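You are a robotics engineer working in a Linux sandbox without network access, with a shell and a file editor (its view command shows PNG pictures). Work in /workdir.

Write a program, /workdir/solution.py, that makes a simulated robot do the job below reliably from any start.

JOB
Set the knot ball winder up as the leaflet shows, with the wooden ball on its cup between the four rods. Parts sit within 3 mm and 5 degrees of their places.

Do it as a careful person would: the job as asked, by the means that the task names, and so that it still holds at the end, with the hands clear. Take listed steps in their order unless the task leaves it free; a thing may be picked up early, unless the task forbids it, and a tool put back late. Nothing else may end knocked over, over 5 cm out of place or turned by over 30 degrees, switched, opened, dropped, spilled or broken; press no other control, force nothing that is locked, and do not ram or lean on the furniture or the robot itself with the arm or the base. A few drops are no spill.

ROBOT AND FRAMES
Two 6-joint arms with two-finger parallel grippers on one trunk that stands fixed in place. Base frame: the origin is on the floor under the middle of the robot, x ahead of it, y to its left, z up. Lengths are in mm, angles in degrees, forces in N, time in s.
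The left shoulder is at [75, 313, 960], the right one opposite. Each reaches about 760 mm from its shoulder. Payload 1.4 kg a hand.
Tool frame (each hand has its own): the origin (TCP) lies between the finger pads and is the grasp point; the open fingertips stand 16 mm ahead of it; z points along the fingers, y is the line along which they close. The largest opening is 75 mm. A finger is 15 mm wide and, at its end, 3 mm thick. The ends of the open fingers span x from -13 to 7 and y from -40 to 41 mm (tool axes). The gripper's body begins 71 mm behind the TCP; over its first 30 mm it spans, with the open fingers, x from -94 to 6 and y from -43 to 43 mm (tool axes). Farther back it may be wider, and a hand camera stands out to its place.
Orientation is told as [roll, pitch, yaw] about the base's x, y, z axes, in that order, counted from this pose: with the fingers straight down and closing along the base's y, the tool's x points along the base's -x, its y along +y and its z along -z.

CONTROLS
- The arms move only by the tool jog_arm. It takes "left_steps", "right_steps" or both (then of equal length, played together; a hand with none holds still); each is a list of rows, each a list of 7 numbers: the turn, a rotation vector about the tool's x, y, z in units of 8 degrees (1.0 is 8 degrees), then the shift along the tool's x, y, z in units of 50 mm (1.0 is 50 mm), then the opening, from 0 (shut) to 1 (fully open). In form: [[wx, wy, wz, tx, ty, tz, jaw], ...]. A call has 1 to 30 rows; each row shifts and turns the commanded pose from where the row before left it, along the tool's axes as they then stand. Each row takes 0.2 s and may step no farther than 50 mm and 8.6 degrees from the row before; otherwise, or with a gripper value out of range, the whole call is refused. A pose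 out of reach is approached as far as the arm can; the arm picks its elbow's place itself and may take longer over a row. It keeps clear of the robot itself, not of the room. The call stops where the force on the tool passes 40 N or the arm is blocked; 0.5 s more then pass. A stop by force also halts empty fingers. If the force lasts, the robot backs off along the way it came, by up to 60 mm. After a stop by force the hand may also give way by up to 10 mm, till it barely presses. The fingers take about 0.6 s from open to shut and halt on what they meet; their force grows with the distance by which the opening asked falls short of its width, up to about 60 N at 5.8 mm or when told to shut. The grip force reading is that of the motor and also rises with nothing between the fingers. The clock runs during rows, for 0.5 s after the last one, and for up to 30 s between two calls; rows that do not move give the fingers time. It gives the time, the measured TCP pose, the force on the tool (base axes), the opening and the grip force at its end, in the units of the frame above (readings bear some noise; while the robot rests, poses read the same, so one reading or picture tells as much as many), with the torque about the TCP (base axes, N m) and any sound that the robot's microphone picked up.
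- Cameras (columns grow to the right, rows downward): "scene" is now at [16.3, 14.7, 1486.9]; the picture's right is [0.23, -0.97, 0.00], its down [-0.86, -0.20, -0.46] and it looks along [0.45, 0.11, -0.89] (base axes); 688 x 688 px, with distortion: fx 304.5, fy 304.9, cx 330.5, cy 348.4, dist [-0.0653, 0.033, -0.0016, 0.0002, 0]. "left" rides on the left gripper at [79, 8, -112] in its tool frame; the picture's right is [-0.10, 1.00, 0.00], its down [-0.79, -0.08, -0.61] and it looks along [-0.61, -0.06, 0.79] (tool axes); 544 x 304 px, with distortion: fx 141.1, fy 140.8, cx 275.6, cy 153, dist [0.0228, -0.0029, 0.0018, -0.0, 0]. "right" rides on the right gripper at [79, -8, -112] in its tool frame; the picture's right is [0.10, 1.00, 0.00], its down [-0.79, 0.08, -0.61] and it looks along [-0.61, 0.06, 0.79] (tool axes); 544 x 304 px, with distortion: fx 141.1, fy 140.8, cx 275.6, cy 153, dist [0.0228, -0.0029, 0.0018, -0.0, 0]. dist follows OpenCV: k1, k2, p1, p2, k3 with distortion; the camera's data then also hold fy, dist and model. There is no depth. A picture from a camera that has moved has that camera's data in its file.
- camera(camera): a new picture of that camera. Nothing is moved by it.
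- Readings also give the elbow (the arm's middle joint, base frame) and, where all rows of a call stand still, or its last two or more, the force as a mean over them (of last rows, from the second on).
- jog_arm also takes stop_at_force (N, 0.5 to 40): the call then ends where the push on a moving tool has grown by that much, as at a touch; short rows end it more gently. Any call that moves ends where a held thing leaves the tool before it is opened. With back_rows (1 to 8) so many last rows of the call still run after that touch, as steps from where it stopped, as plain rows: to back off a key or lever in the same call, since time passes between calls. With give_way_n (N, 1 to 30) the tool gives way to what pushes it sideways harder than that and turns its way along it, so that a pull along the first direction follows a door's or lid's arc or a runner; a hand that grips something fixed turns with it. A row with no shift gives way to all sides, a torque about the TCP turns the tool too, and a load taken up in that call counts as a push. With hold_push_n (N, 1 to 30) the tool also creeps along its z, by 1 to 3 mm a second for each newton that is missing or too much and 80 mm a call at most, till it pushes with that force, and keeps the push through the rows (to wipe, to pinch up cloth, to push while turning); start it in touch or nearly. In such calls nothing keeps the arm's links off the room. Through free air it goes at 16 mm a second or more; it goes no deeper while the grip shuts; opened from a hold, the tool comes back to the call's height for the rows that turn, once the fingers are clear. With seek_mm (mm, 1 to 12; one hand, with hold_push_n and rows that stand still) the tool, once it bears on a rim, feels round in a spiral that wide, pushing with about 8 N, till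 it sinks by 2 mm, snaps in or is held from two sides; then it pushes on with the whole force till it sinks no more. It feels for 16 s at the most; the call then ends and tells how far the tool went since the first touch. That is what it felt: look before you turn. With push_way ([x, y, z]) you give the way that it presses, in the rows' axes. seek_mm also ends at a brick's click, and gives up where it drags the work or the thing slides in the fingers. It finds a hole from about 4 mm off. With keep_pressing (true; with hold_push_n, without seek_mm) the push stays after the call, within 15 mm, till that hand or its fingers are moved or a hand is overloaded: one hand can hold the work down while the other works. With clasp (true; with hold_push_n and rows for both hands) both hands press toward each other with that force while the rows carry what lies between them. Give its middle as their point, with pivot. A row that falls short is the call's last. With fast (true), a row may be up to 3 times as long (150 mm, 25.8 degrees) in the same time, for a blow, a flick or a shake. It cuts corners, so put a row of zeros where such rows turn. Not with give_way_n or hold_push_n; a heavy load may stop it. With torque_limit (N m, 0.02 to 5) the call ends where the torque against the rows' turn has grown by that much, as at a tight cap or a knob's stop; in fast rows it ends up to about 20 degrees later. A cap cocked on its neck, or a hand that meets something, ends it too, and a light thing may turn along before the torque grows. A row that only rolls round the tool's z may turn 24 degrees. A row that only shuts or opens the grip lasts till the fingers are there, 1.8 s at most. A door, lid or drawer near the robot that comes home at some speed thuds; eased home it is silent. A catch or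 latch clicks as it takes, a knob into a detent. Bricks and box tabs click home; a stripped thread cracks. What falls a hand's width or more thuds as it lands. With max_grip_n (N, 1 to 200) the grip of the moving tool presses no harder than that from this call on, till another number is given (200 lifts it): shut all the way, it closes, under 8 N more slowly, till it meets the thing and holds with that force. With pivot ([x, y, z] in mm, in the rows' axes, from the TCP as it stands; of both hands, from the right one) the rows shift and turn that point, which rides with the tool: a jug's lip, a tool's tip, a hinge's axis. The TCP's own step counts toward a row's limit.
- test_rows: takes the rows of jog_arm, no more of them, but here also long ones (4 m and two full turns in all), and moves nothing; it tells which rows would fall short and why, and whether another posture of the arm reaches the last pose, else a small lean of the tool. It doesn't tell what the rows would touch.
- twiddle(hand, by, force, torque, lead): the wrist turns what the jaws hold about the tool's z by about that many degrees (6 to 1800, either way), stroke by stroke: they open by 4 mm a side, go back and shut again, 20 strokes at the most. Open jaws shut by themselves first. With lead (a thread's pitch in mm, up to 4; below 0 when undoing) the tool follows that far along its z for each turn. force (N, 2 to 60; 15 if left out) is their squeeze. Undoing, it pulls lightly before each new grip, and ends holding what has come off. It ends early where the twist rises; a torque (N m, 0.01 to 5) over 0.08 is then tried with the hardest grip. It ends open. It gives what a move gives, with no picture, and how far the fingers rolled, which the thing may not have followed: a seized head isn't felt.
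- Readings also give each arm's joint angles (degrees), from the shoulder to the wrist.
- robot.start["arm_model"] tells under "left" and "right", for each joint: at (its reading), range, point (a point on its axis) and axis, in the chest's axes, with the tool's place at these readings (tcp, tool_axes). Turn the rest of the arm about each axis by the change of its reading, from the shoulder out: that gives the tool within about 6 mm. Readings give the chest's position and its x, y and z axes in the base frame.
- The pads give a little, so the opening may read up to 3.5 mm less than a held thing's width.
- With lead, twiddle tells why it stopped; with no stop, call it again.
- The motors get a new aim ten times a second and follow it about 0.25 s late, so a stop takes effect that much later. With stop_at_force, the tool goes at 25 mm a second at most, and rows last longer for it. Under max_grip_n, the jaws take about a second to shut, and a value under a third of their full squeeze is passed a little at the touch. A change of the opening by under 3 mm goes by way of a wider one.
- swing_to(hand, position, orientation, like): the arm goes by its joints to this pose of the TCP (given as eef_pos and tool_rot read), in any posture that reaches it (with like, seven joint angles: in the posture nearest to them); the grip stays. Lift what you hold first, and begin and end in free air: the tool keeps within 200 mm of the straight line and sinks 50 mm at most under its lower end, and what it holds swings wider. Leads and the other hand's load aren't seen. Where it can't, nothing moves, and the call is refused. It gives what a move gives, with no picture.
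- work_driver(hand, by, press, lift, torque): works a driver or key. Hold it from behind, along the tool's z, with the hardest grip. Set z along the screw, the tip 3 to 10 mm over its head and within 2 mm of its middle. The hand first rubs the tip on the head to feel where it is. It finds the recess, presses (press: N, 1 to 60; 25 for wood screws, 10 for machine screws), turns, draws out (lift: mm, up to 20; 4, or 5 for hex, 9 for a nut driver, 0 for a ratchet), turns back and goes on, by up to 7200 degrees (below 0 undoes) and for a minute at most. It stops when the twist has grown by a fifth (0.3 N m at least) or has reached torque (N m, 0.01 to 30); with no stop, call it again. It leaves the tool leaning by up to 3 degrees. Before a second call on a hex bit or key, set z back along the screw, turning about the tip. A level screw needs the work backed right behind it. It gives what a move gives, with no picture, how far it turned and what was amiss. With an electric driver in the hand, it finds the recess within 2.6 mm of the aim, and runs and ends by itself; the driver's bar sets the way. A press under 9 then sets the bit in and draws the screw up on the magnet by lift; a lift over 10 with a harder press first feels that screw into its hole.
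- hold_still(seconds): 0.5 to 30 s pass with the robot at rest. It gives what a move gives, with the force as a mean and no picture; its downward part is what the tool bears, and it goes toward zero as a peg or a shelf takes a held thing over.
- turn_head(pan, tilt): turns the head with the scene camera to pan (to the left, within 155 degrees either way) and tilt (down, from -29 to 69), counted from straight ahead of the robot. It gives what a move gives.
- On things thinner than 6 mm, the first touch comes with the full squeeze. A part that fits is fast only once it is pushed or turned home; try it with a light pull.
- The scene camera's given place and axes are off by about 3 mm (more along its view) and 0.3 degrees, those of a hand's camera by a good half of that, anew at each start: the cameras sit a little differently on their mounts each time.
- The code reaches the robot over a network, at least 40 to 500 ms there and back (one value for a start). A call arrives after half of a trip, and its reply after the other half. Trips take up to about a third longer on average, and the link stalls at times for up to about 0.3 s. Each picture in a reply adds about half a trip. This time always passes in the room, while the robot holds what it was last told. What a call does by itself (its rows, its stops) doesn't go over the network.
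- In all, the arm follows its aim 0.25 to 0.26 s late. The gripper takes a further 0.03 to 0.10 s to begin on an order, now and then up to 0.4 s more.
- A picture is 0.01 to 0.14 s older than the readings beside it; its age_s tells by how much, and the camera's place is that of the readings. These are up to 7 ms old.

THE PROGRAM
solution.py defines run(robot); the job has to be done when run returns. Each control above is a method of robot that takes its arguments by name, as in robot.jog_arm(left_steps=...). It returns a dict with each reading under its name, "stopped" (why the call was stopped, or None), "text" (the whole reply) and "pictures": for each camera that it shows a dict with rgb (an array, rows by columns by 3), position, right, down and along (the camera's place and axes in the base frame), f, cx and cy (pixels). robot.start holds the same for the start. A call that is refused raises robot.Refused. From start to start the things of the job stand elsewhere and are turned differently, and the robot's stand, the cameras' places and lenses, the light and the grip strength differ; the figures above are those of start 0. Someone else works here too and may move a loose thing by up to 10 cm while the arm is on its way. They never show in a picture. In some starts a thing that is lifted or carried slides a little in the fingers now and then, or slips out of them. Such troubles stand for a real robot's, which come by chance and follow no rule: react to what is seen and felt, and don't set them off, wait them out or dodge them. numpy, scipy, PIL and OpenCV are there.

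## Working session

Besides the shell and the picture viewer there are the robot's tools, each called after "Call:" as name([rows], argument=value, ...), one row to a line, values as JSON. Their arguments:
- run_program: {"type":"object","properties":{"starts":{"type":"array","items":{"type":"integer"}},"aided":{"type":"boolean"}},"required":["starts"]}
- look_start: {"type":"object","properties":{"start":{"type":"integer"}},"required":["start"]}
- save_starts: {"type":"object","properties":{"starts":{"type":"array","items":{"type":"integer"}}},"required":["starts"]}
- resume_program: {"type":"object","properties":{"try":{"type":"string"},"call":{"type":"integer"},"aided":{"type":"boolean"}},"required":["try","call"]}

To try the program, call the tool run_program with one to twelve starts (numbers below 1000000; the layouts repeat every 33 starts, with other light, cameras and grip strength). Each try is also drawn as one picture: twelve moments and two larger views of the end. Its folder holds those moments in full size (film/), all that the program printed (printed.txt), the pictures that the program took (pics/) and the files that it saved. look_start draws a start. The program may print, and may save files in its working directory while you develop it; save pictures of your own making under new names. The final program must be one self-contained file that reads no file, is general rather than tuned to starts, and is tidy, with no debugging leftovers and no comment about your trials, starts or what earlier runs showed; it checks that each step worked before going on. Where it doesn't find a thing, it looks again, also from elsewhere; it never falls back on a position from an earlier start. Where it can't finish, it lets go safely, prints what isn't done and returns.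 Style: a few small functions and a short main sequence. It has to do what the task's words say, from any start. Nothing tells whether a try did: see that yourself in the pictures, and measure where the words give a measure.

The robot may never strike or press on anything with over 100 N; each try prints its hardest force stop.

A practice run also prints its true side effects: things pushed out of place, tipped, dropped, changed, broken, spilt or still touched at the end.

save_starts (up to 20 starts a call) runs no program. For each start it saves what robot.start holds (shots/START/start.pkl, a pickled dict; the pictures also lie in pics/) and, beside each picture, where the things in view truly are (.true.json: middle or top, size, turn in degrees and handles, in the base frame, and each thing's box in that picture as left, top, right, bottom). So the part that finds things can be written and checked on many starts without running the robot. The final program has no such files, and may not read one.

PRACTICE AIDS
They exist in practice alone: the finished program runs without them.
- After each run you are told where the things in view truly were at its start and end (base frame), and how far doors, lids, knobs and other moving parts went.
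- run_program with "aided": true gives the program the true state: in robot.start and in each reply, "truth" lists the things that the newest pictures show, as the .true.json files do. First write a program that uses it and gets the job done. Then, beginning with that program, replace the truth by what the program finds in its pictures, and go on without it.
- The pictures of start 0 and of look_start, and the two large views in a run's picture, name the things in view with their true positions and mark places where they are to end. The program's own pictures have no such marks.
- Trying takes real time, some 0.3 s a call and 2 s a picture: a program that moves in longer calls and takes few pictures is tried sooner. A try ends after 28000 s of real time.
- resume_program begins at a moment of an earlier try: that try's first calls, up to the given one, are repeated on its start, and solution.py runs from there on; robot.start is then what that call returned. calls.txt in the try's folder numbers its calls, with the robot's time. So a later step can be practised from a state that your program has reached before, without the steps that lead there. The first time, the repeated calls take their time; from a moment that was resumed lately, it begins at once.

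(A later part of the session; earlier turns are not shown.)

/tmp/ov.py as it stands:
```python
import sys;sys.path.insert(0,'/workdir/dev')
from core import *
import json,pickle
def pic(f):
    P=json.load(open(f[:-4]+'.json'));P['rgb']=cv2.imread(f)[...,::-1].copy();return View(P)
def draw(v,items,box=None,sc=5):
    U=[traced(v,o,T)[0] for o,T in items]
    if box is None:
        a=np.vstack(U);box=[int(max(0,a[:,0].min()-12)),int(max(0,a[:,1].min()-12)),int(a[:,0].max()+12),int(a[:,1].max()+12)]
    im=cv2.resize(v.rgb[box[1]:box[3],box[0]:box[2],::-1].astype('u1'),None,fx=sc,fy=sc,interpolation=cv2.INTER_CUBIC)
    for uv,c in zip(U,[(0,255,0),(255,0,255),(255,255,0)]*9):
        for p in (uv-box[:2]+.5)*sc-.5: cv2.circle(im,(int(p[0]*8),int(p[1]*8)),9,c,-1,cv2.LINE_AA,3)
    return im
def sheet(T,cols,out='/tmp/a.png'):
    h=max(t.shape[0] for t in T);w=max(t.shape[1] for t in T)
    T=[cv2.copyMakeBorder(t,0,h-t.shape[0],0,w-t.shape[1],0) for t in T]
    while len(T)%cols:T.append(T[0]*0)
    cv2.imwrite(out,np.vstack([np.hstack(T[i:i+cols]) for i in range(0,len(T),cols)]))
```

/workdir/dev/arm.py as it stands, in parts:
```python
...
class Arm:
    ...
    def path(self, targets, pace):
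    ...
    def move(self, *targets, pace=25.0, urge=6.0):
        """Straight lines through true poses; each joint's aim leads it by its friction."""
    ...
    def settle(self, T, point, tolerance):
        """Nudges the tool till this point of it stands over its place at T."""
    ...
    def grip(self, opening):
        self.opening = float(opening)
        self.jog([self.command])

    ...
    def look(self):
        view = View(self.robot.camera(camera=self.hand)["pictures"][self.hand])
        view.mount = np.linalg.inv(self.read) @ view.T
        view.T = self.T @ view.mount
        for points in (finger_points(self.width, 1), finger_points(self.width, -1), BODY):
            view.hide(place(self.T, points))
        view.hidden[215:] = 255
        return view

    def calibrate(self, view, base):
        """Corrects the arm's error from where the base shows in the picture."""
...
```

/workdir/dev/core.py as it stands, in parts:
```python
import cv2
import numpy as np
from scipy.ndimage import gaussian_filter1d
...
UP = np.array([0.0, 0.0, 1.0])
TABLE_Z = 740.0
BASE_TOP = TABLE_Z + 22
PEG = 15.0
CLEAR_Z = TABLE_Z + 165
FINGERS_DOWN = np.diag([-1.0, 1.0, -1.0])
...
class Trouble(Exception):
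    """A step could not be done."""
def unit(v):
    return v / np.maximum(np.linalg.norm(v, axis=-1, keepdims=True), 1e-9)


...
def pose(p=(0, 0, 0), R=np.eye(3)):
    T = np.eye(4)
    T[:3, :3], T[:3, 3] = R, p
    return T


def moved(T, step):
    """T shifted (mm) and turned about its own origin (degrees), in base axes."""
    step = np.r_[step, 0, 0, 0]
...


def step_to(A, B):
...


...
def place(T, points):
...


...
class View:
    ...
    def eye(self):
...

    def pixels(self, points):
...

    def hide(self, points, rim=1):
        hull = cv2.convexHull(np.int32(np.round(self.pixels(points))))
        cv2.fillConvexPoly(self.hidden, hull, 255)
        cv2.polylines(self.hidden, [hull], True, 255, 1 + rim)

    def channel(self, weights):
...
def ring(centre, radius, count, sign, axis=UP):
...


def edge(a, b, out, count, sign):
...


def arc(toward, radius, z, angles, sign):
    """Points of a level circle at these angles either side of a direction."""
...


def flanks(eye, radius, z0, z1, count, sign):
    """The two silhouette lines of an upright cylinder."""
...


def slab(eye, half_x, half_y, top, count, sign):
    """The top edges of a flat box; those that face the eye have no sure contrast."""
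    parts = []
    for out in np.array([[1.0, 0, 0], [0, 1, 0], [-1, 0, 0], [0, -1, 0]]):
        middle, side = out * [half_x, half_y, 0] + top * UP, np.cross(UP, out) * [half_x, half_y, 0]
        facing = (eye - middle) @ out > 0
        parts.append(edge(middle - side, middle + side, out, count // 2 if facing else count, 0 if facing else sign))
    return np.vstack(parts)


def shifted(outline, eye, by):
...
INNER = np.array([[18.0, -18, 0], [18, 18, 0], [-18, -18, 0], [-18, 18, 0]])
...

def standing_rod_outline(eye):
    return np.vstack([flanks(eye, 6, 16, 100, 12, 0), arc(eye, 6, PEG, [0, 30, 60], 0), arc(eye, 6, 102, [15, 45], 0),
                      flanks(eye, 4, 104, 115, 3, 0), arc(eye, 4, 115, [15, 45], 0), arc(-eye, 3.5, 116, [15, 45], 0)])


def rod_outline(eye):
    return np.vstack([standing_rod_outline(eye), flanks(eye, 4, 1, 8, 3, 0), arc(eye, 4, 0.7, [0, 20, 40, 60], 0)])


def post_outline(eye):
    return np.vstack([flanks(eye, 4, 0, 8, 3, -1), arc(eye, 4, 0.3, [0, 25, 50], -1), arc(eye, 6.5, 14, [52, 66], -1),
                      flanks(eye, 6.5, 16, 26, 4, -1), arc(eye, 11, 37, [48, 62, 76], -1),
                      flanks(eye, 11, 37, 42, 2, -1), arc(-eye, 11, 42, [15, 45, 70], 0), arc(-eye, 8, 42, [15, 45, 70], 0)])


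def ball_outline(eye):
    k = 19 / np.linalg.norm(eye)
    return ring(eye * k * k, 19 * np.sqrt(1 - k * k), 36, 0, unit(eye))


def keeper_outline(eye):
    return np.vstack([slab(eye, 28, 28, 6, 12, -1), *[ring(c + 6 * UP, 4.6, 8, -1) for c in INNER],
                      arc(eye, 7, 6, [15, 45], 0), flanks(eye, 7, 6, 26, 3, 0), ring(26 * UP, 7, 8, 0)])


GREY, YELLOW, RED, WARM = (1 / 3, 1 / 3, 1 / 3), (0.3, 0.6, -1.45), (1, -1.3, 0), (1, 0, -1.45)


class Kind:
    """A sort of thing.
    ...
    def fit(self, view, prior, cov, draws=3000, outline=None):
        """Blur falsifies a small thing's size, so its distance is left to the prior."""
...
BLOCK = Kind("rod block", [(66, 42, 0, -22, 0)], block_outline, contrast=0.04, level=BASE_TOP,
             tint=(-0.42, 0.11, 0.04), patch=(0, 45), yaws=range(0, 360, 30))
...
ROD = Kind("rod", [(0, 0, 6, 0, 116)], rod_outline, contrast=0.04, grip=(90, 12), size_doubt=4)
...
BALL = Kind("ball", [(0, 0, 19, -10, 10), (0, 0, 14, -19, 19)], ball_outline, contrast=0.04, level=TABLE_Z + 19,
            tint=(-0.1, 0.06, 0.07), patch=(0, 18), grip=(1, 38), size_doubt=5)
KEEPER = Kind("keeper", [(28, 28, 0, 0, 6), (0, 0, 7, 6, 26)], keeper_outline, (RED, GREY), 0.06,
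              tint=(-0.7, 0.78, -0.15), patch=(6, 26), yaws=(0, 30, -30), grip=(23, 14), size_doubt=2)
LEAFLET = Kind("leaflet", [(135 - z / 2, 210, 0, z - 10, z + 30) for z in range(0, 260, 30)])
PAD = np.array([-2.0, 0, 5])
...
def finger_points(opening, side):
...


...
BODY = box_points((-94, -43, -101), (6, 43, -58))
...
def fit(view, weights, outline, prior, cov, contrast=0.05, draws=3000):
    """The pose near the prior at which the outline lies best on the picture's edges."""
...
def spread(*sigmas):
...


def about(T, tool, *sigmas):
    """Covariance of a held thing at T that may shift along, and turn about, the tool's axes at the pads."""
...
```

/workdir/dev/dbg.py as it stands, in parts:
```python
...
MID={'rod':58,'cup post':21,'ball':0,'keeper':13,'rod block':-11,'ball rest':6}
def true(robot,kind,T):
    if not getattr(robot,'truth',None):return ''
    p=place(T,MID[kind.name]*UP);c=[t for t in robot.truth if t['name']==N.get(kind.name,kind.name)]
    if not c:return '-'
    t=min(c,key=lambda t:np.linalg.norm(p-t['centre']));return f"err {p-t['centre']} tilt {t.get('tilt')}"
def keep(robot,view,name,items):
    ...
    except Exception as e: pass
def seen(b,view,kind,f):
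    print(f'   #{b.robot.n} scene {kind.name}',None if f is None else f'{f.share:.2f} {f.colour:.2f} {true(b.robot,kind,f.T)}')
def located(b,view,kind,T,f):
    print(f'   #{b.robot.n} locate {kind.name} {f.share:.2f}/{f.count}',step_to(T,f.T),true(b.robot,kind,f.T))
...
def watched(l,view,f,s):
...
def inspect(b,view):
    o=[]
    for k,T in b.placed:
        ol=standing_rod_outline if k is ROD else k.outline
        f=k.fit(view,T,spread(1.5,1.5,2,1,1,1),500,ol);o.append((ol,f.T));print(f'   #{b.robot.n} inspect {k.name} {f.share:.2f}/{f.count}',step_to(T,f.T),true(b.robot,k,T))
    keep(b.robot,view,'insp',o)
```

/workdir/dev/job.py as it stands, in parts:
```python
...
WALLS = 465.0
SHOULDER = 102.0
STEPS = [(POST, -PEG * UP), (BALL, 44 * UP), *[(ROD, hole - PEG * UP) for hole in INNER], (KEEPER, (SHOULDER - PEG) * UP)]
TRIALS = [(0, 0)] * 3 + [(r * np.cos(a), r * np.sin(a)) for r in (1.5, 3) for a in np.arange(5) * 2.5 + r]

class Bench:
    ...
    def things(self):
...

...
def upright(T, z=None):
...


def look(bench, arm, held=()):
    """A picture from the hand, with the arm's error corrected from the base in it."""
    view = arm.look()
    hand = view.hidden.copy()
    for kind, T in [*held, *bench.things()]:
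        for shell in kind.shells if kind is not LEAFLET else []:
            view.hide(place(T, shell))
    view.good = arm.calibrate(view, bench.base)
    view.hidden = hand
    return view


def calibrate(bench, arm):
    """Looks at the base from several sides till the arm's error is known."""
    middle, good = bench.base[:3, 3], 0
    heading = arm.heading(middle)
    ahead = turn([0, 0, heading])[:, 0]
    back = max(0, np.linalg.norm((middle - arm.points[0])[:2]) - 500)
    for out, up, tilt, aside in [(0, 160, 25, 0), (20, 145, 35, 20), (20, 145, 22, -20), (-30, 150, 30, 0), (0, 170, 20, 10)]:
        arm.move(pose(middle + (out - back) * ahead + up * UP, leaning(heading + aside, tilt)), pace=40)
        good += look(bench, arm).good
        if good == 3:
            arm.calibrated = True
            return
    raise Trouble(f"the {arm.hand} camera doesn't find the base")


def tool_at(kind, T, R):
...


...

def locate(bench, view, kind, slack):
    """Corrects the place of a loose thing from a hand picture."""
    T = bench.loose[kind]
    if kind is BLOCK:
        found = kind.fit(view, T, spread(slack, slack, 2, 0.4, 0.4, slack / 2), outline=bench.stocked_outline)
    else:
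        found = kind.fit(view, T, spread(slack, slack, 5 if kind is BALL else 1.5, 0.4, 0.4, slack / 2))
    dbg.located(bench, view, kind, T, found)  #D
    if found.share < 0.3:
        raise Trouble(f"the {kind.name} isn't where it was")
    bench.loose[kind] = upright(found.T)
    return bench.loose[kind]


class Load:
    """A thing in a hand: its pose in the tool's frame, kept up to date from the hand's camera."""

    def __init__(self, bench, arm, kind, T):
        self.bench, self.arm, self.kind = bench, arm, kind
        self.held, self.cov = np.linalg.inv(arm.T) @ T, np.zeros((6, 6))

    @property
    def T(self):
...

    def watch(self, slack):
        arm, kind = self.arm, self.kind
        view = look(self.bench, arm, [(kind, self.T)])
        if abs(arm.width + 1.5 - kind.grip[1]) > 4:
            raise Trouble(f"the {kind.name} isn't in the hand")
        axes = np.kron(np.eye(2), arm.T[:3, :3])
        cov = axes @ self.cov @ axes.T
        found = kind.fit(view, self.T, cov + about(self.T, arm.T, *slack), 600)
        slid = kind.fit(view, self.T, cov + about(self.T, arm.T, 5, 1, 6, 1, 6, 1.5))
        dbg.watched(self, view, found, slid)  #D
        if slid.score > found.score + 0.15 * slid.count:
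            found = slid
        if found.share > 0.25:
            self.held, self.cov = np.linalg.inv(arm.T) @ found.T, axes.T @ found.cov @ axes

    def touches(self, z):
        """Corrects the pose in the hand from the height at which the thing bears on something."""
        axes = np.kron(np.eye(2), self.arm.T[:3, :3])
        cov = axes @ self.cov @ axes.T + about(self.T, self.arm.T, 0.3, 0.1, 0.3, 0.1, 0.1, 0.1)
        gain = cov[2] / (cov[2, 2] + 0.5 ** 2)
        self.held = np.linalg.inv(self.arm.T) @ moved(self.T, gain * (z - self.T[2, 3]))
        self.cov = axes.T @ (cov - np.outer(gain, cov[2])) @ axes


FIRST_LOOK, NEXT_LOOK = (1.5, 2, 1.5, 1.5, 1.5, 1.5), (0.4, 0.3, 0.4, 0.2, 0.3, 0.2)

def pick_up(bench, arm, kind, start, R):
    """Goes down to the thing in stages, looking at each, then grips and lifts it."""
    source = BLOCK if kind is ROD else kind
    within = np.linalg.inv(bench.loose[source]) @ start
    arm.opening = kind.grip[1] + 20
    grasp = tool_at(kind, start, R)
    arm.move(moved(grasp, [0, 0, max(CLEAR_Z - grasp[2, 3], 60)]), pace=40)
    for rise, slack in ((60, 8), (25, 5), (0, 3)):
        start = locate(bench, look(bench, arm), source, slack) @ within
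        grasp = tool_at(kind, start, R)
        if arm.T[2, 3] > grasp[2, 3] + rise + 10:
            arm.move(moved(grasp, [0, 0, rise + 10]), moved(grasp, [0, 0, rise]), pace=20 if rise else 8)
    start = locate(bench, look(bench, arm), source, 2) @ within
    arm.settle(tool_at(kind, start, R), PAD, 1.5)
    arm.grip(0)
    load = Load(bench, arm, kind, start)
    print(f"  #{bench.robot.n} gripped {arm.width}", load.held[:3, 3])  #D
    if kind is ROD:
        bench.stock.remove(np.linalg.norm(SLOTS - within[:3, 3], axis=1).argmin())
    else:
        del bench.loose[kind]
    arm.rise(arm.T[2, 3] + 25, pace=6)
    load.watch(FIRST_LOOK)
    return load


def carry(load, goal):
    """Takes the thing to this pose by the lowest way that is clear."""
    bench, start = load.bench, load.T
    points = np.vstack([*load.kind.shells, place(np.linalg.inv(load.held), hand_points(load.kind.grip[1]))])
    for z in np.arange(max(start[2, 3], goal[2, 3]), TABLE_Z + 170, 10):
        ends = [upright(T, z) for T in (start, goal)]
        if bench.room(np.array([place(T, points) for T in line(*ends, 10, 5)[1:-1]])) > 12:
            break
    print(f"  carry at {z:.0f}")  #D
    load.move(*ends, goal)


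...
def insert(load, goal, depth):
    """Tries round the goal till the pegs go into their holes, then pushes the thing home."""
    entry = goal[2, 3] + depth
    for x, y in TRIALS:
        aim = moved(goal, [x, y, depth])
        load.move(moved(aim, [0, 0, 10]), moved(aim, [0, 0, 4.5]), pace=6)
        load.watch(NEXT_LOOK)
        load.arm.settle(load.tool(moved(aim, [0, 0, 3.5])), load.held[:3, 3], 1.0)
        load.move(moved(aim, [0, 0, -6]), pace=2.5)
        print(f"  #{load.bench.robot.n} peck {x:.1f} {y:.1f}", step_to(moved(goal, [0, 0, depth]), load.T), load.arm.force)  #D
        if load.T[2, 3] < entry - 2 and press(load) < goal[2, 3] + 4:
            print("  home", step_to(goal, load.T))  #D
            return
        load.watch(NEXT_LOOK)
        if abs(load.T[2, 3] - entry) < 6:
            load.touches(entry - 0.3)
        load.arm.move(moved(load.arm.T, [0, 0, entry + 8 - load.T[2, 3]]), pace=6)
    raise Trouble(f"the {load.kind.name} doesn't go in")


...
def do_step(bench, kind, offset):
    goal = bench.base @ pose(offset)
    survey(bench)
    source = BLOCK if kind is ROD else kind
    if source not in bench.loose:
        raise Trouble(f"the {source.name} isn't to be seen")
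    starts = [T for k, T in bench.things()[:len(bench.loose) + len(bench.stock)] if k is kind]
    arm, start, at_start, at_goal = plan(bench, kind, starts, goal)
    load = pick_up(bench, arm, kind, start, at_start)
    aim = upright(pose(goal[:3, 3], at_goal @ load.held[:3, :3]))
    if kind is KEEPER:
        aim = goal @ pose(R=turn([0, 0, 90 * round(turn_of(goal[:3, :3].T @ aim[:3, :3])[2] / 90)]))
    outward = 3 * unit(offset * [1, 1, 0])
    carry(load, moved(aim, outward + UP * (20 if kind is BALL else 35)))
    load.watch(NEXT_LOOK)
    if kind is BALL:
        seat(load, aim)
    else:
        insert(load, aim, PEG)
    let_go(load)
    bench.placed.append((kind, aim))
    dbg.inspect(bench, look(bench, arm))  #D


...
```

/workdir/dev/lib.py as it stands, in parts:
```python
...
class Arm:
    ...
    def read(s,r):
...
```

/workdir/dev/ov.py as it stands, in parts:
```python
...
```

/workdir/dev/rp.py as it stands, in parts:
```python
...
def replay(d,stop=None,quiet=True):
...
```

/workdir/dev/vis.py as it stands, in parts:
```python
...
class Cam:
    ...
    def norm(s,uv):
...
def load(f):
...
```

```bash
cd /workdir; cat > /tmp/p.py <<'E'
import sys;sys.path.insert(0,'/workdir/dev')
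import rp,dbg,pickle
V=[];H=[]
dbg.located=lambda b,view,kind,T,f:V.append((kind.name,view,f.T))
dbg.watched=lambda l,view,f,s:H.append((l.kind.name,view,f.T))
dbg.inspect=lambda b,view:H.append(('insp',view,b.base))
rp.replay('runs/016_start7');pickle.dump((V,H),open('/tmp/V16.pkl','wb'))
E
python3 /tmp/p.py; cat > /tmp/p2.py <<'E'
import sys;sys.path.insert(0,'/workdir/dev')
from ov import *
np.set_printoptions(precision=2,suppress=True)
V,H=pickle.load(open('/tmp/V16.pkl','rb'));O=[]
V=[v[1:] for v in V if v[0]=='keeper']
def ko(th,hr=4.6,hs=0): return lambda eye:np.vstack([slab(eye,28,28,th,12,-1),*[ring(c+th*UP,hr,8,hs) for c in INNER],arc(eye,7,th,[15,45],0),flanks(eye,7,th,26,3,0),ring(26*UP,7,8,0)])
for th in (6,8,9,10,11,12):
    o=[]
    for v,T in V:
        T=pose([408.2,-252.8,740],T[:3,:3]);f=KEEPER.fit(v,T,spread(3,3,.05,.05,.05,1),outline=ko(th));o.append((round(f.share,2),f.T[:2,3]))
        if th==10:O.append(draw(v,[(ko(th),f.T)],sc=6))
    print(th,*[f'{a} {b}' for a,b in o])
sheet(O,4)
E
rm -f /tmp/a.png; python3 /tmp/p2.py
```

```text
6 0.76 [ 410.03 -252.49] 0.71 [ 410.43 -252.95] 0.71 [ 410.73 -253.66] 0.63 [ 411.28 -253.59]
8 0.79 [ 408.87 -252.92] 0.72 [ 408.85 -253.54] 0.7 [ 408.78 -254.34] 0.68 [ 408.89 -254.47]
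9 0.79 [ 408.31 -253.09] 0.7 [ 407.98 -253.82] 0.69 [ 407.82 -254.66] 0.67 [ 407.64 -254.91]
10 0.78 [ 407.78 -253.29] 0.68 [ 407.25 -254.07] 0.68 [ 406.89 -254.99] 0.64 [ 406.5  -255.16]
11 0.75 [ 406.76 -253.68] 0.65 [ 406.41 -254.37] 0.67 [ 405.89 -255.32] 0.57 [ 405.33 -255.5 ]
12 0.72 [ 406.14 -253.89] 0.63 [ 405.5  -254.69] 0.66 [ 404.86 -255.6 ] 0.5 [ 404.34 -255.69]
```

View /tmp/a.png

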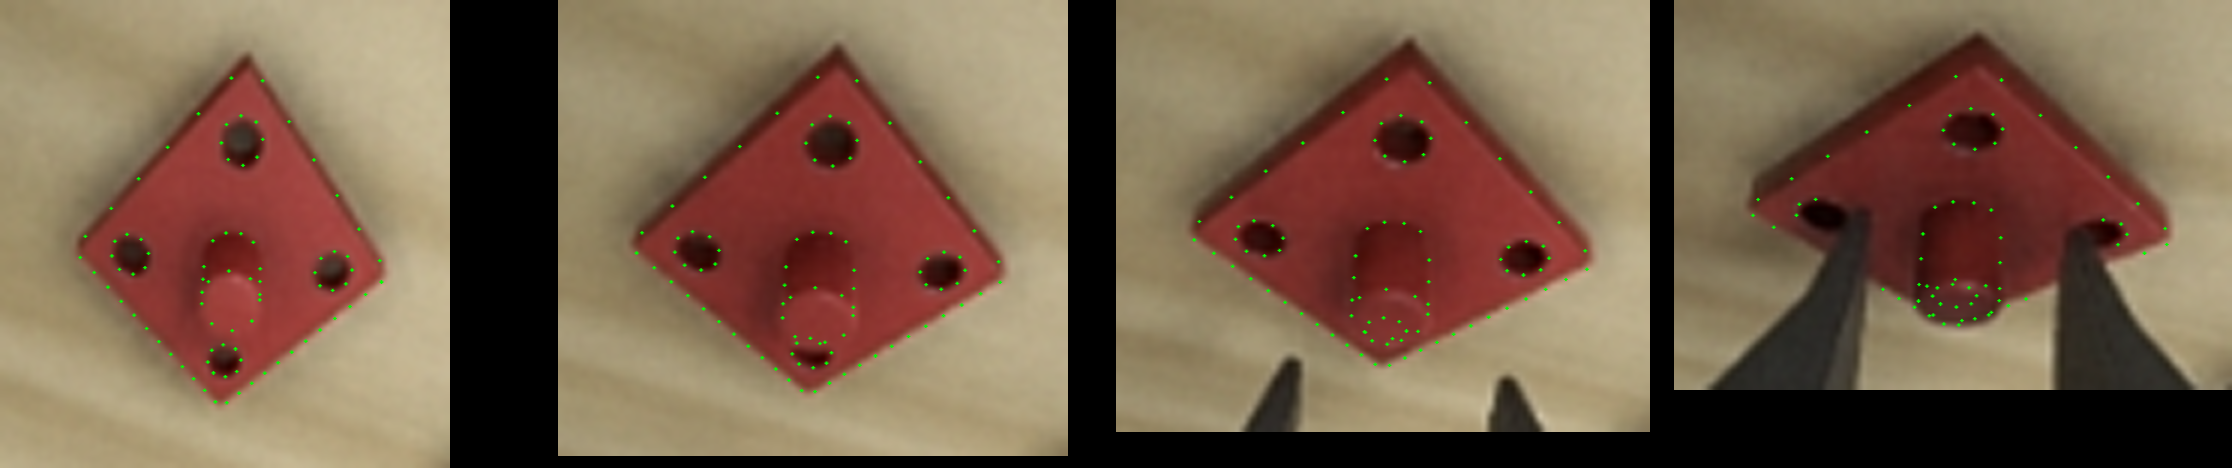

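```bash
cd /workdir; dev/lg 016 9 140 | awk '/STEP ball/{exit} 1' | grep -E "held|locate|peck" | head -16;  dev/lg 016 9 140 | grep -E "#(17[0-9]|18[0-9]|19[0-9]|2[0-4][0-9]) (held|locate|peck)" | head -18; dev/lg 016 9 140 | grep -E "(held|locate) ball"; grep settle runs/016_start7/out.txt | awk '{printf "%s ", $2}'
```

```text
 #21 locate cup post 0.81/46 [-1.2 -1.2 -0.1 -0.1 0 0 ] err [-0.5 5.6 -0.1] tilt 0
 #23 locate cup post 0.87/46 [-0.1 0.3 -0.1 0 0.1 0 ] err [-0.6 5.9 -0.1] tilt 0
 #25 locate cup post 0.81/46 [0.2 -0.1 0. 0. 0.1 0. ] err [-0.4 5.8 -0.1] tilt 0
 #27 locate cup post 0.81/46 [0.3 0.3 0.1 0.1 0.1 0 ] err [-0.1 6.1 0 ] tilt 0
 #30 held cup post w20.5 0.85/32 [-0.2 0.5 0 0.2 0.4 0. ] slid 0.3 err [0.7 6.2 0.5] tilt 1
 #32 held cup post w20.5 0.78/32 [-0.2 0. -0.1 0.1 0.3 0. ] slid 2.1 [-1.4 0.8 0.2 2.8 3.5 0.1] err [1.9 3.8 -0.6] tilt 0
 #34 held cup post w20.5 0.77/32 [0.2 -0.3 0.2 -0.1 -0.1 0 ] slid 0.2 err [1.4 3.6 -0.4] tilt 1
 #35 peck 0.0 0.0 [1.6 -1. 0 -0.2 -0.2 0 ] [-0.4 0.4 1.1]
 #36 held cup post w20.5 0.69/32 [0 0.2 -0.3 0.1 0. 0. ] slid 0.8 err [1.8 3.9 0. ] tilt 1
 #39 held cup post w20.5 0.76/32 [-0.1 -0.1 0. 0 0. 0 ] slid -0.0 err [2.4 4. -0.2] tilt 1
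 #42 peck 0.0 0.0 [-0.5 -0.6 -0.6 -0.1 0.1 -0.1] [2.8 -1. 0.8]
 #43 held cup post w20.5 0.78/32 [0. 0. 0.1 0.2 0.1 0. ] slid 0.6 err [2.2 3.9 -0.6] tilt 1
 #46 held cup post w20.5 0.67/32 [0.1 0.2 -0.1 0. 0. 0. ] slid 4.3 [-1.8 2.1 -0.1 4.2 4.7 0 ] err [1.9 3.7 -0.1] tilt 1
 #48 peck 0.0 0.0 [-0.5 -0.6 -0.6 -0.1 0.1 0. ] [-1.6 0.7 3.7]
 #49 held cup post w20.5 0.79/32 [-0.3 0.4 -0.4 0.3 0.3 0. ] slid 1.0 [-0.4 0.6 -0.6 1.4 1.2 -0.1] err [1.9 4. -0.5] tilt 1
 #52 held cup post w20.5 0.82/32 [0.1 -0.2 0.2 0.1 0. 0 ] slid 0.4 err [1.6 4.2 -0.8] tilt 1
 #178 locate rod block 0.66/154 [-0.3 -0.6 -0.8 -0.2 -0.1 -0.1] err [0.2 6.1 -0.8] tilt 0
 #179 locate rod block 0.65/154 [-0.2 0 0.1 -0.2 -0.2 0.1] err [0. 6. -0.8] tilt 0
 #181 locate rod block 0.67/163 [-0.1 0.1 0.5 -0.1 0 0.1] err [-0.1 6.1 -0.2] tilt 0
 #183 locate rod block 0.65/151 [-0.2 0.8 0.3 -0.1 -0.2 0.2] err [-0.3 6.9 0.1] tilt 0
 #190 held rod w10.6 0.67/41 [-2.3 0.6 -0.3 0.4 1.1 0. ] slid -0.0 err [-2.5 6.3 -0.9] tilt 1
 #192 held rod w10.6 0.36/42 [0.1 0.2 0.2 0.3 0. 0. ] slid 8.1 [-4.4 -18.1 1.4 -8.2 2. 0.1] err [0.5 7.7 -0.2] tilt 1
 #194 held rod w10.6 0.39/40 [0.1 2.5 2.1 0.2 0.2 -0.1] slid 4.3 [0.1 3.7 -1. 2.7 -0.5 -0.1] err [-0.9 0.5 0.8] tilt 7
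 #200 peck 0.0 0.0 [-1.8 -1.4 0.4 -0.1 0.3 0. ] [-0.1 0.5 6.5]
 #201 held rod w10.6 0.41/40 [0.5 1. 0.8 0. 0 0 ] slid 3.0 [2.6 6.4 -2.5 4.8 -1.7 -0.2] err [-1.6 1.2 1.5] tilt 7
 #204 held rod w10.6 0.40/40 [0.2 0. -0.1 -0.2 -0.1 0. ] slid 2.5 [1.6 5.4 -1.8 3.6 -0.9 0.1] err [-1.7 -0.7 0.3] tilt 7
 #210 peck 0.0 0.0 [-0.2 -1.8 -0.4 -0.1 0 -0.1] [0.2 0.2 4.3]
 #211 held rod w10.6 0.38/40 [0 0.4 -0.2 0.1 0.1 0 ] slid 3.6 [1.8 5.1 -1.2 2.1 -0.9 -0.2] err [-1.1 -0.2 -0.2] tilt 7
 #214 held rod w10.6 0.44/40 [0.3 0 0 -0.1 -0.1 0. ] slid 4.3 [2.2 9.6 -1.1 6. -1.1 0.5] err [-1.1 0 -0.4] tilt 7
 #220 peck 0.0 0.0 [-0.1 -1.5 -0.9 -0.1 0.1 0. ] [-1.4 2.4 4.3]
 #221 held rod w10.6 0.47/40 [-0.2 0 0. 0. 0.1 0 ] slid 0.7 err [-1.7 -0.4 -0.8] tilt 7
 #224 held rod w10.6 0.39/40 [0 0 0 -0.1 0 0. ] slid 4.3 [2.5 11. -1. 6.6 -1.4 0.2] err [-1. 0.7 0.4] tilt 7
 #230 peck 0.1 1.5 [-0.2 -0.5 -0.3 -0.1 0.2 -0.1] [0.6 -0.8 4.6]
 #231 held rod w10.6 0.37/40 [0. -0.5 0. -0.2 0. 0 ] slid 6.5 [1.8 9.3 -1.5 6. -0.9 0.8] err [-1.9 0.2 0. ] tilt 7
 #100 locate ball 0.82/36 [1.5 0.1 -2.9 0 0. 0 ] err [1.4 5.6 -2.9] tilt 114
 #102 locate ball 0.77/36 [1.1 1.2 0.1 0 0 0 ] err [2.5 6.9 -2.8] tilt 114
 #104 locate ball 0.83/36 [0.1 -0.7 0.8 0. 0 0. ] err [2.6 6.2 -2.1] tilt 114
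 #106 locate ball 0.84/36 [-0.2 0.1 1.1 0 0 0 ] err [2.4 6.3 -1. ] tilt 114
 #109 held ball w36.3 0.93/20 [-0.3 0.4 0.1 0 0. 0 ] slid -0.0 err [2.6 6.3 -0.5] tilt 117
 #111 held ball w36.3 0.73/21 [-0.2 0.1 0 0 0 0 ] slid 0.3 err [0.7 5.7 -0.3] tilt 116
0 0 2 1 4 1 3 4 2 0 1 0 3 0 4 4 4 4 4 4 4 4 4 2 4 4 4 1 1 4 0 1 
```

```bash
cd /workdir; cat > /tmp/p2.py <<'E'
import sys;sys.path.insert(0,'/workdir/dev')
from ov import *
V,H=pickle.load(open('/tmp/V16.pkl','rb'));O=[]
R=[h for h in H if h[0]=='rod'];print(len(R))
for i in (0,1,3,4,6,7,-3,-2):
    _,v,T=R[i];im=draw(v,[(rod_outline,T)],[245,45,305,195],4);raw=cv2.resize(v.rgb[45:195,245:305,::-1].astype('u1'),None,fx=4,fy=4,interpolation=2);O.append(np.vstack([raw,im]))
sheet(O,8)
E
rm -f /tmp/a.png; python3 /tmp/p2.py
```

```text
20
```

View /tmp/a.png

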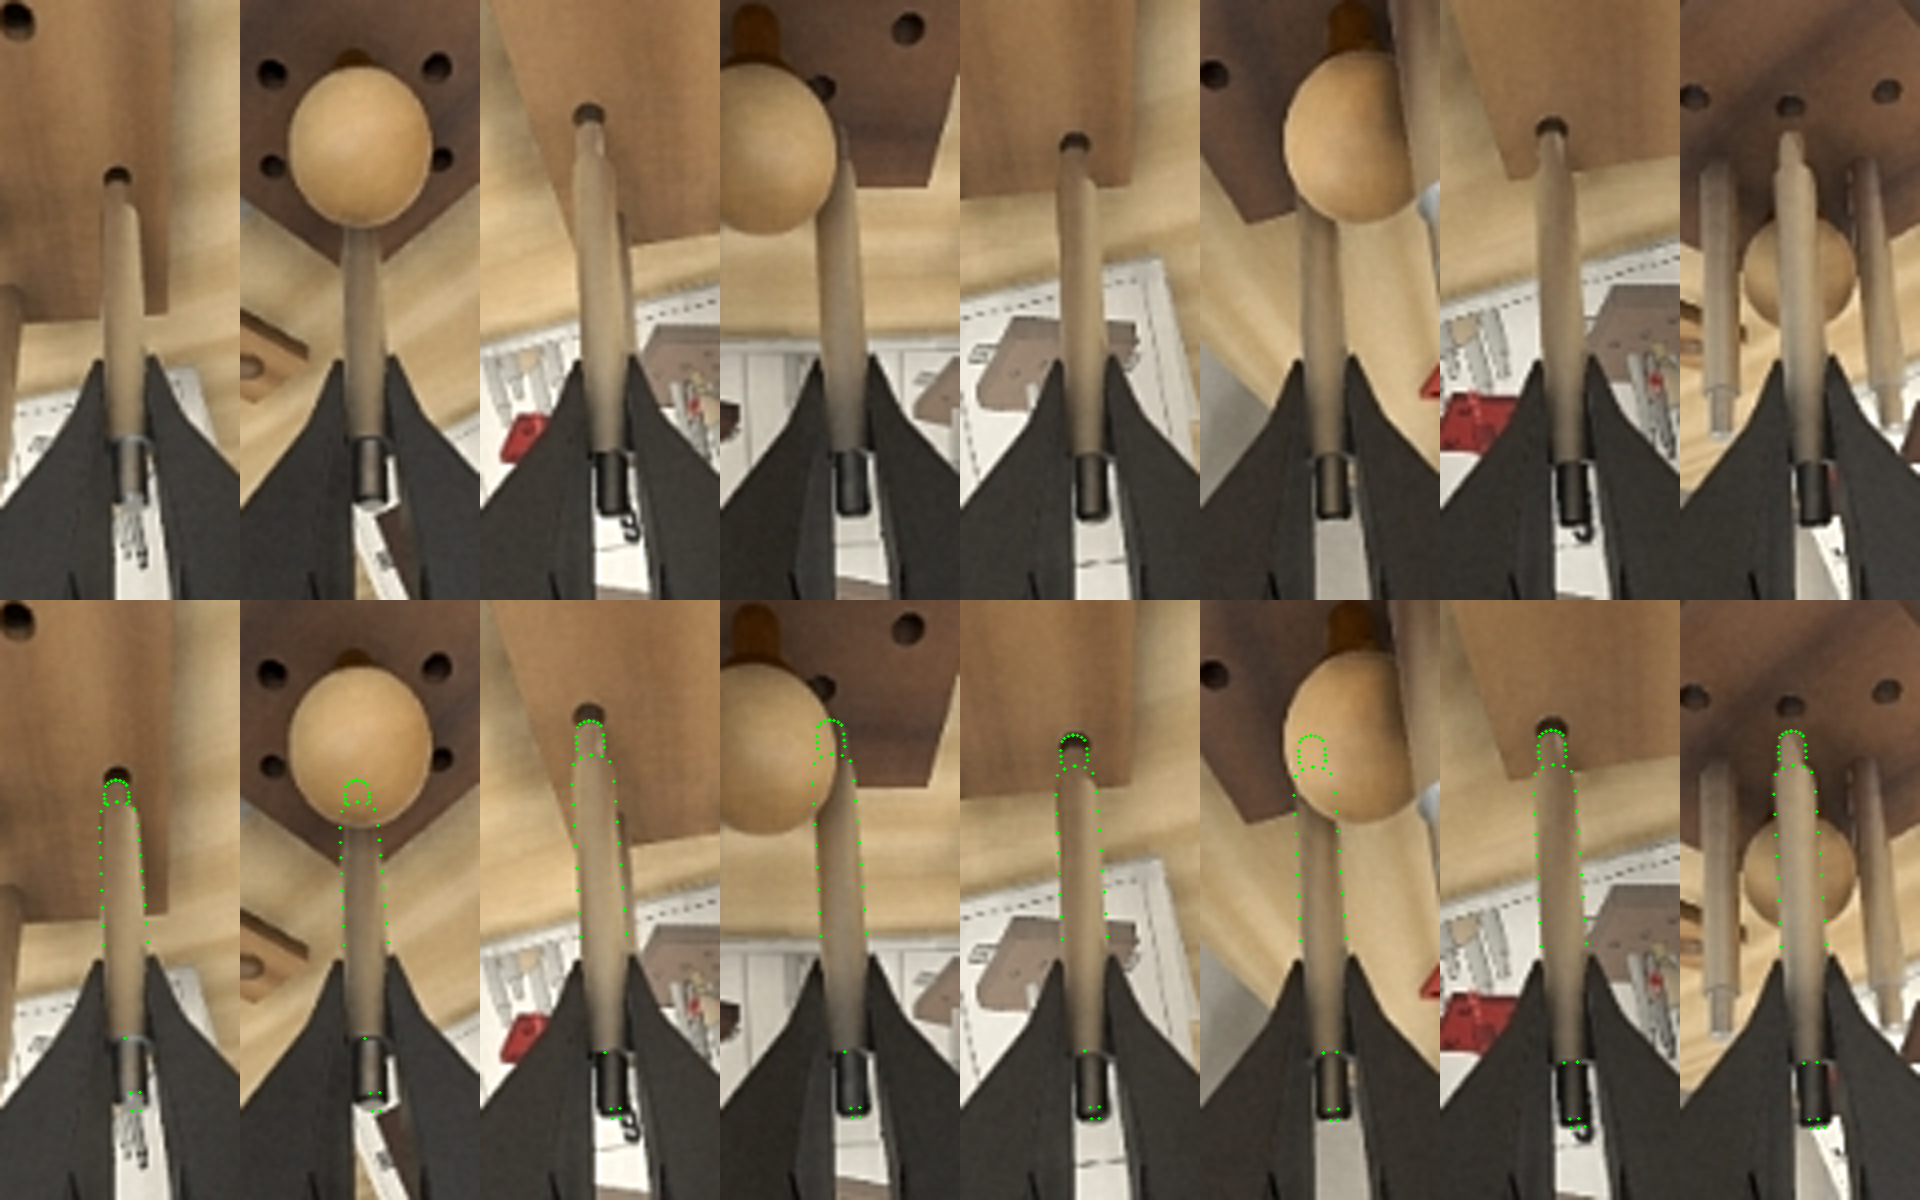

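```bash
cd /workdir; cat > /tmp/p2.py <<'E'
import sys;sys.path.insert(0,'/workdir/dev')
from ov import *
V,H=pickle.load(open('/tmp/V16.pkl','rb'));O=[]
B=[h for h in H if h[0]=='insp'][0][2]
R=[h for h in H if h[0]=='cup post']
for i in (0,2,3):
    _,v,T=R[i];O.append(draw(v,[(post_outline,T),(base_outline,B)],[235,65,315,150],8))
sheet(O,3)
E
rm -f /tmp/a.png; python3 /tmp/p2.py
```

```text
(no output)
```

View /tmp/a.png

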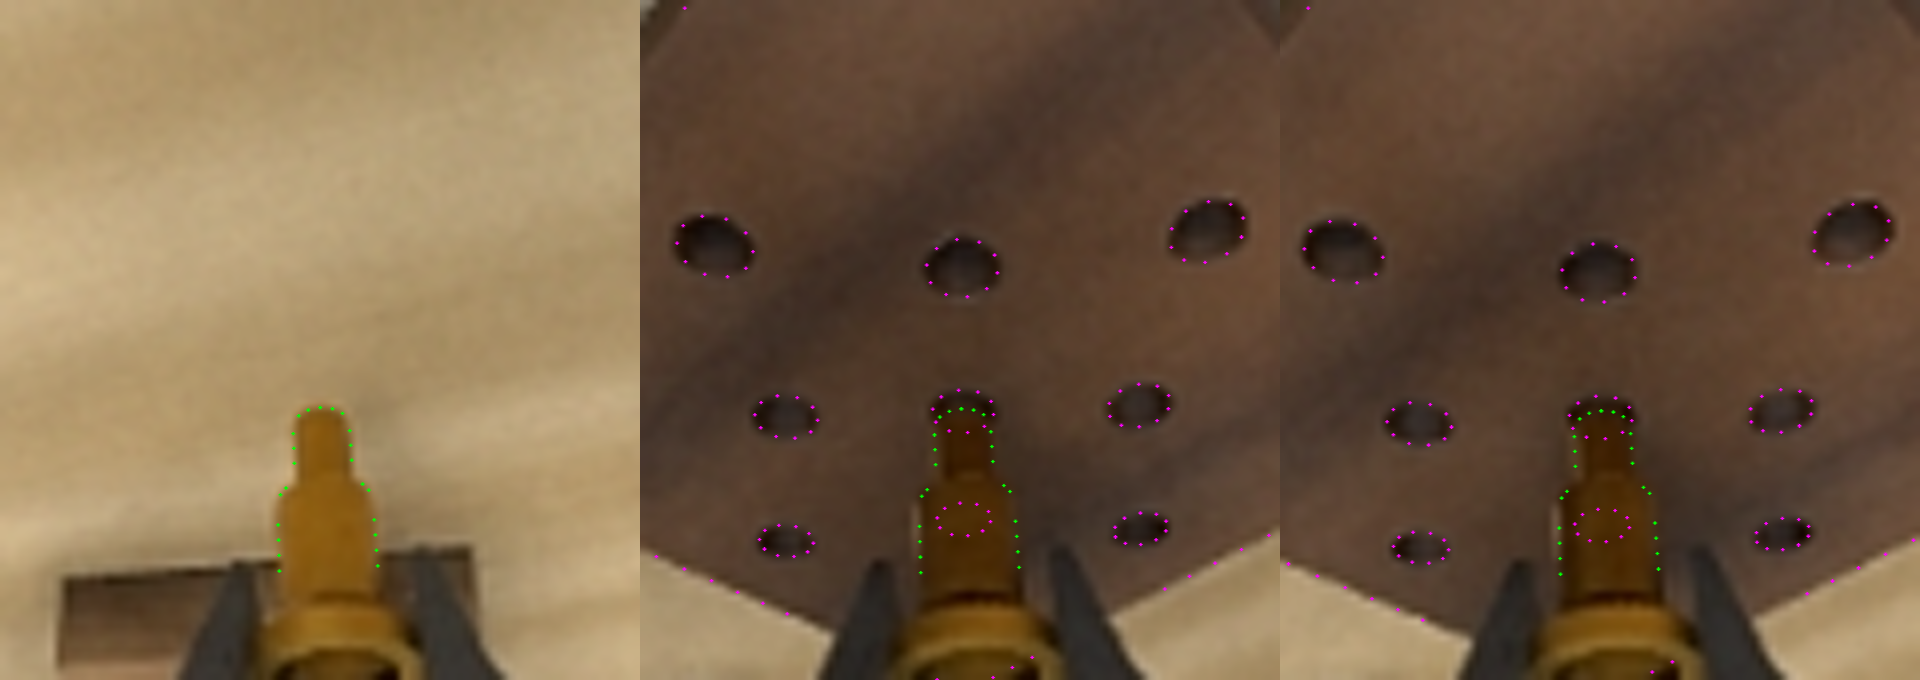

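```bash
cd /workdir
python3 - <<'E'
s=open('dev/core.py').read()
s=s.replace('''def slab(eye, half_x, half_y, top, count, sign):
    """The top edges of a flat box; those that face the eye have no sure contrast."""''','''def slab(eye, half_x, half_y, top, count, sign, bottom=None):
    """The edges of a flat box; top edges that face the eye have no sure contrast."""''')
s=s.replace('''0 if facing else sign))
''','''0 if facing else sign))
        if facing and bottom is not None:
            parts.append(edge(middle - side, middle + side, out, count, sign) + np.r_[(bottom - top) * UP, np.zeros(7)])
''')
a=s.index('def standing_rod_outline');b=s.index('GREY, YELLOW')
s=s[:a]+'''def standing_rod_outline(eye):
    return np.vstack([flanks(eye, 6, 16, 100, 12, 0), arc(eye, 6, PEG, [0, 30, 60], 0),
                      arc(eye, 6, SHOULDER, [8, 24, 45], 0), flanks(eye, 4, 104, 115, 3, 0),
                      arc(eye, 4, 115, [10, 30], 0), arc(-eye, 3.3, 116, [10, 30, 50], 0)])


def rod_outline(eye):
    return np.vstack([standing_rod_outline(eye), flanks(eye, 4, 1, 8, 3, 0), arc(eye, 3.3, 0, [0, 20, 40, 60], 0)])


def post_outline(eye):
    return np.vstack([flanks(eye, 4, 1, 8, 3, -1), arc(eye, 3, 0, [0, 25, 50], -1), arc(eye, 6.5, 14, [52, 66], -1),
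                      flanks(eye, 6.5, 16, 26, 4, -1), arc(eye, 11, 37, [48, 62, 76], -1), flanks(eye, 11, 37, 42, 2, -1),
                      arc(eye, 11, 42, [10, 35], 0), arc(-eye, 11, 42, [15, 45, 70], 0), arc(-eye, 8, 42, [15, 45, 70], 0)])


def ball_outline(eye):
    k = 19 / np.linalg.norm(eye)
    return ring(eye * k * k, 19 * np.sqrt(1 - k * k), 36, 0, unit(eye))


def keeper_outline(eye):
    ahead = unit(eye * [1, 1, 0])
    holes = [ring(c + 8 * UP, 4.6, 8, 0) for c in INNER if c @ ahead > -20]
    return np.vstack([slab(eye, 28, 28, 8, 10, -1, bottom=0), *holes,
                      arc(eye, 8, 8, [15, 45], 0), flanks(eye, 8, 8, 26, 3, 0), ring(26 * UP, 8, 8, 0)])


'''+s[b:]
s=s.replace("PEG = 15.0\n","PEG, SHOULDER = 15.0, 101.0\n")
s=s.replace("[(28, 28, 0, 0, 6), (0, 0, 7, 6, 26)]","[(28, 28, 0, 0, 8), (0, 0, 8, 8, 26)]").replace("patch=(6, 26)","patch=(8, 26)").replace("grip=(23, 14)","grip=(24, 16)")
s=s.replace('''    def hide(self, points, rim=1):
        hull = cv2.convexHull(np.int32(np.round(self.pixels(points))))
        cv2.fillConvexPoly(self.hidden, hull, 255)
        cv2.polylines(self.hidden, [hull], True, 255, 1 + rim)
''','''    def without(self, solids):
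        """The same view, with what lies behind these convex clouds of points left out."""
        view = copy.copy(self)
        view.hidden = self.hidden.copy()
        for points in solids:
            cv2.fillConvexPoly(view.hidden, cv2.convexHull(np.int32(np.round(self.pixels(points)))), 255)
        return view
''').replace("import cv2\n","import copy\n\nimport cv2\n")
open('dev/core.py','w').write(s)
s=open('dev/arm.py').read()
s=s.replace('''        for points in (finger_points(self.width, 1), finger_points(self.width, -1), BODY):
            view.hide(place(self.T, points))
        view.hidden[215:] = 255
        return view
''','''        view.hidden[215:] = 255
        return view.without(place(self.T, p) for p in (finger_points(self.width, 1), finger_points(self.width, -1), BODY))
''').replace("            view.T = self.T @ view.mount\n        print","        print")
open('dev/arm.py','w').write(s)
s=open('dev/job.py').read()
s=s.replace("SHOULDER = 102.0\n","")
s=s.replace('''TRIALS = [(0, 0)] * 3 + [(r * np.cos(a), r * np.sin(a)) for r in (1.5, 3) for a in np.arange(5) * 2.5 + r]''',
'''TRIALS = [(0, 0), (0.7, 0), (-1.2, 0), (2, 0), (0, 1.2), (0, -1.2), (-2.5, 0), (3.5, 0),
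          (0, 0), (1.5, 1.5), (-1.5, -1.5), (1.5, -1.5), (-1.5, 1.5), (-4, 0), (5, 0), (0, 0)]''')
a=s.index('def look(bench');b=s.index('def calibrate(bench')
s=s[:a]+'''def solids(things):
    return [place(T, shell) for kind, T in things if kind is not LEAFLET for shell in kind.shells]


def look(bench, arm, held=()):
    """A picture from the hand, with the arm's error corrected from the base in it."""
    view = arm.look()
    view.good = arm.calibrate(view.without(solids([*held, *bench.things()])), bench.base)
    view.T = arm.T @ view.mount
    return view


def toward(bench, view, T):
    """The view, less the things that stand nearer than T."""
    def distance(P):
        return np.linalg.norm((P[:3, 3] - view.eye)[:2])
    return view.without(solids([(kind, P) for kind, P in bench.things() if distance(P) < distance(T) - 5]))


'''+s[b:]
a=s.index('def locate(');b=s.index('class Load')
s=s[:a]+'''def locate(bench, arm, kind, cov):
    """Corrects the place of a loose thing from a hand picture; gives the covariance that is left."""
    view, T = look(bench, arm), bench.loose[kind]
    cov = cov + spread(1.5, 1.5, 0.5, 0.2, 0.2, 0.5)
    if kind is BLOCK:
        found = kind.fit(view, T, cov, outline=bench.stocked_outline)
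    else:
        found = kind.fit(toward(bench, view, T), T, cov)
    dbg.located(bench, view, kind, T, found)  #D
    if found.share < 0.3:
        raise Trouble(f"the {kind.name} isn't where it was")
    bench.loose[kind] = upright(found.T)
    return found.cov


'''+s[b:]
a=s.index('    def watch(self');b=s.index('    def touches')
s=s[:a]+'''    def view(self):
        view = look(self.bench, self.arm, [(self.kind, self.T)])
        if abs(self.arm.width + 1.5 - self.kind.grip[1]) > 4:
            raise Trouble(f"the {self.kind.name} isn't in the hand")
        return toward(self.bench, view, self.T)

    def fit(self, view, held, cov, slack, draws):
        """The best pose in the hand near the given one; covariances are in the tool's axes."""
        tool = self.arm.T
        axes = np.kron(np.eye(2), tool[:3, :3])
        found = self.kind.fit(view, tool @ held, axes @ cov @ axes.T + about(tool @ held, tool, *slack), draws)
        found.held, found.cov = np.linalg.inv(tool) @ found.T, axes.T @ found.cov @ axes
        return found

    def watch(self, slack):
        """Follows the thing in the hand. A slide counts only if it shows against a second background too."""
        view = self.view()
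        found = self.fit(view, self.held, self.cov, slack, 600)
        slid = self.fit(view, self.held, self.cov, SLIDE, 4000)
        dbg.watched(self, view, found, slid)  #D
        if slid.score > found.score + 0.08 * slid.count:
            self.arm.move(moved(self.arm.T, [0, 0, 15]), pace=8)
            view = self.view()
            found = self.fit(view, self.held, self.cov, slack, 600)
            slid = self.fit(view, slid.held, slid.cov, NEXT_LOOK, 600)
            dbg.watched(self, view, found, slid)  #D
            if slid.score > found.score + 0.08 * slid.count:
                print("  SLID", step_to(self.held, slid.held))  #D
                found = slid
        if found.share > 0.25:
            self.held, self.cov = found.held, found.cov

'''+s[b:]
s=s.replace("FIRST_LOOK, NEXT_LOOK = (1.5, 2, 1.5, 1.5, 1.5, 1.5), (0.4, 0.3, 0.4, 0.2, 0.3, 0.2)","FIRST_LOOK, NEXT_LOOK, SLIDE = (1.2, 2, 1, 1, 1, 1), (0.3, 0.3, 0.3, 0.2, 0.2, 0.2), (5, 1, 6, 1, 6, 1.5)")
a=s.index('    for rise, slack in ((60');b=s.index('    arm.grip(0)')
s=s[:a]+'''    cov = spread(8, 8, 5 if kind is BALL else 1, 0.3, 0.3, 3)
    for rise in (60, 25, 0):
        cov = locate(bench, arm, source, cov)
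        grasp = tool_at(kind, bench.loose[source] @ within, R)
        if arm.T[2, 3] > grasp[2, 3] + rise + 10:
            arm.move(moved(grasp, [0, 0, rise + 10]), moved(grasp, [0, 0, rise]), pace=20 if rise else 8)
    locate(bench, arm, source, cov)
    start = bench.loose[source] @ within
    arm.settle(tool_at(kind, start, R), PAD, 1.5)
'''+s[b:]
s=s.replace('''    arm.rise(arm.T[2, 3] + 25, pace=6)
''','''    arm.move(*[moved(arm.T, [0, 0, z]) for z in (5, 10, 15, 20, 25, 35, 50 if kind is ROD else 35)])
''')
s=s.replace('''        aim = moved(goal, [x, y, depth])
''','''        ahead = unit(load.arm.T[:3, 2] * [1, 1, 0])
        aim = moved(goal, x * ahead + y * np.cross(UP, ahead) + depth * UP)
''')
s=s.replace('''    carry(load, moved(aim, outward + UP * (20 if kind is BALL else 35)))
    load.watch(NEXT_LOOK)
''','''    carry(load, moved(aim, outward + UP * {BALL: 20, ROD: 125}.get(kind, 35)))
    load.watch(NEXT_LOOK)
    if kind is ROD:
        load.move(moved(aim, outward + UP * 35), pace=15)
''')
s=s.replace('''    for z in np.arange(max(start[2, 3], goal[2, 3]), TABLE_Z + 170, 10):''','''    for z in np.arange(max(start[2, 3], goal[2, 3]), TABLE_Z + 180, 10):''')
open('dev/job.py','w').write(s)
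s=open('dev/dbg.py').read()
s=s.replace("f=k.fit(view,T,","import job;f=k.fit(job.toward(b,view,T),T,")
s=s.replace('''return f"err {p-t['centre']} tilt {t.get('tilt')}"''','''return f"err {p-t['centre']-OFF} tilt {t.get('tilt')}"''')
s=s.replace("def seen(b,view,kind,f):\n","def seen(b,view,kind,f):\n    OFF[:2]=(b.base[:2,3]-[-5,15]+25)%50-25\n").replace("def true(","OFF=np.zeros(3)\ndef true(")
open('dev/dbg.py','w').write(s)
E
python3 dev/rp.py runs/016_start7 30 | tail -5
```

```text
    settle 0 [ 0.9 -0.2  0.9]
  #28 gripped 20.5 [13.  -0.1 40.4]
    #30 cal left 0.80/146 [ 0.2 -0.5  0.2 -0.1  0.1  0. ]
   #30 held cup post w20.5 0.71/38 [-0.5  0.7 -0.4  0.1  0.4  0. ] slid 4.9 [-1.4  0.9 -0.3  1.3  4.4 -0.1] err [0.3 1.  0.2] tilt 1
diverged at 31: jog_arm
```

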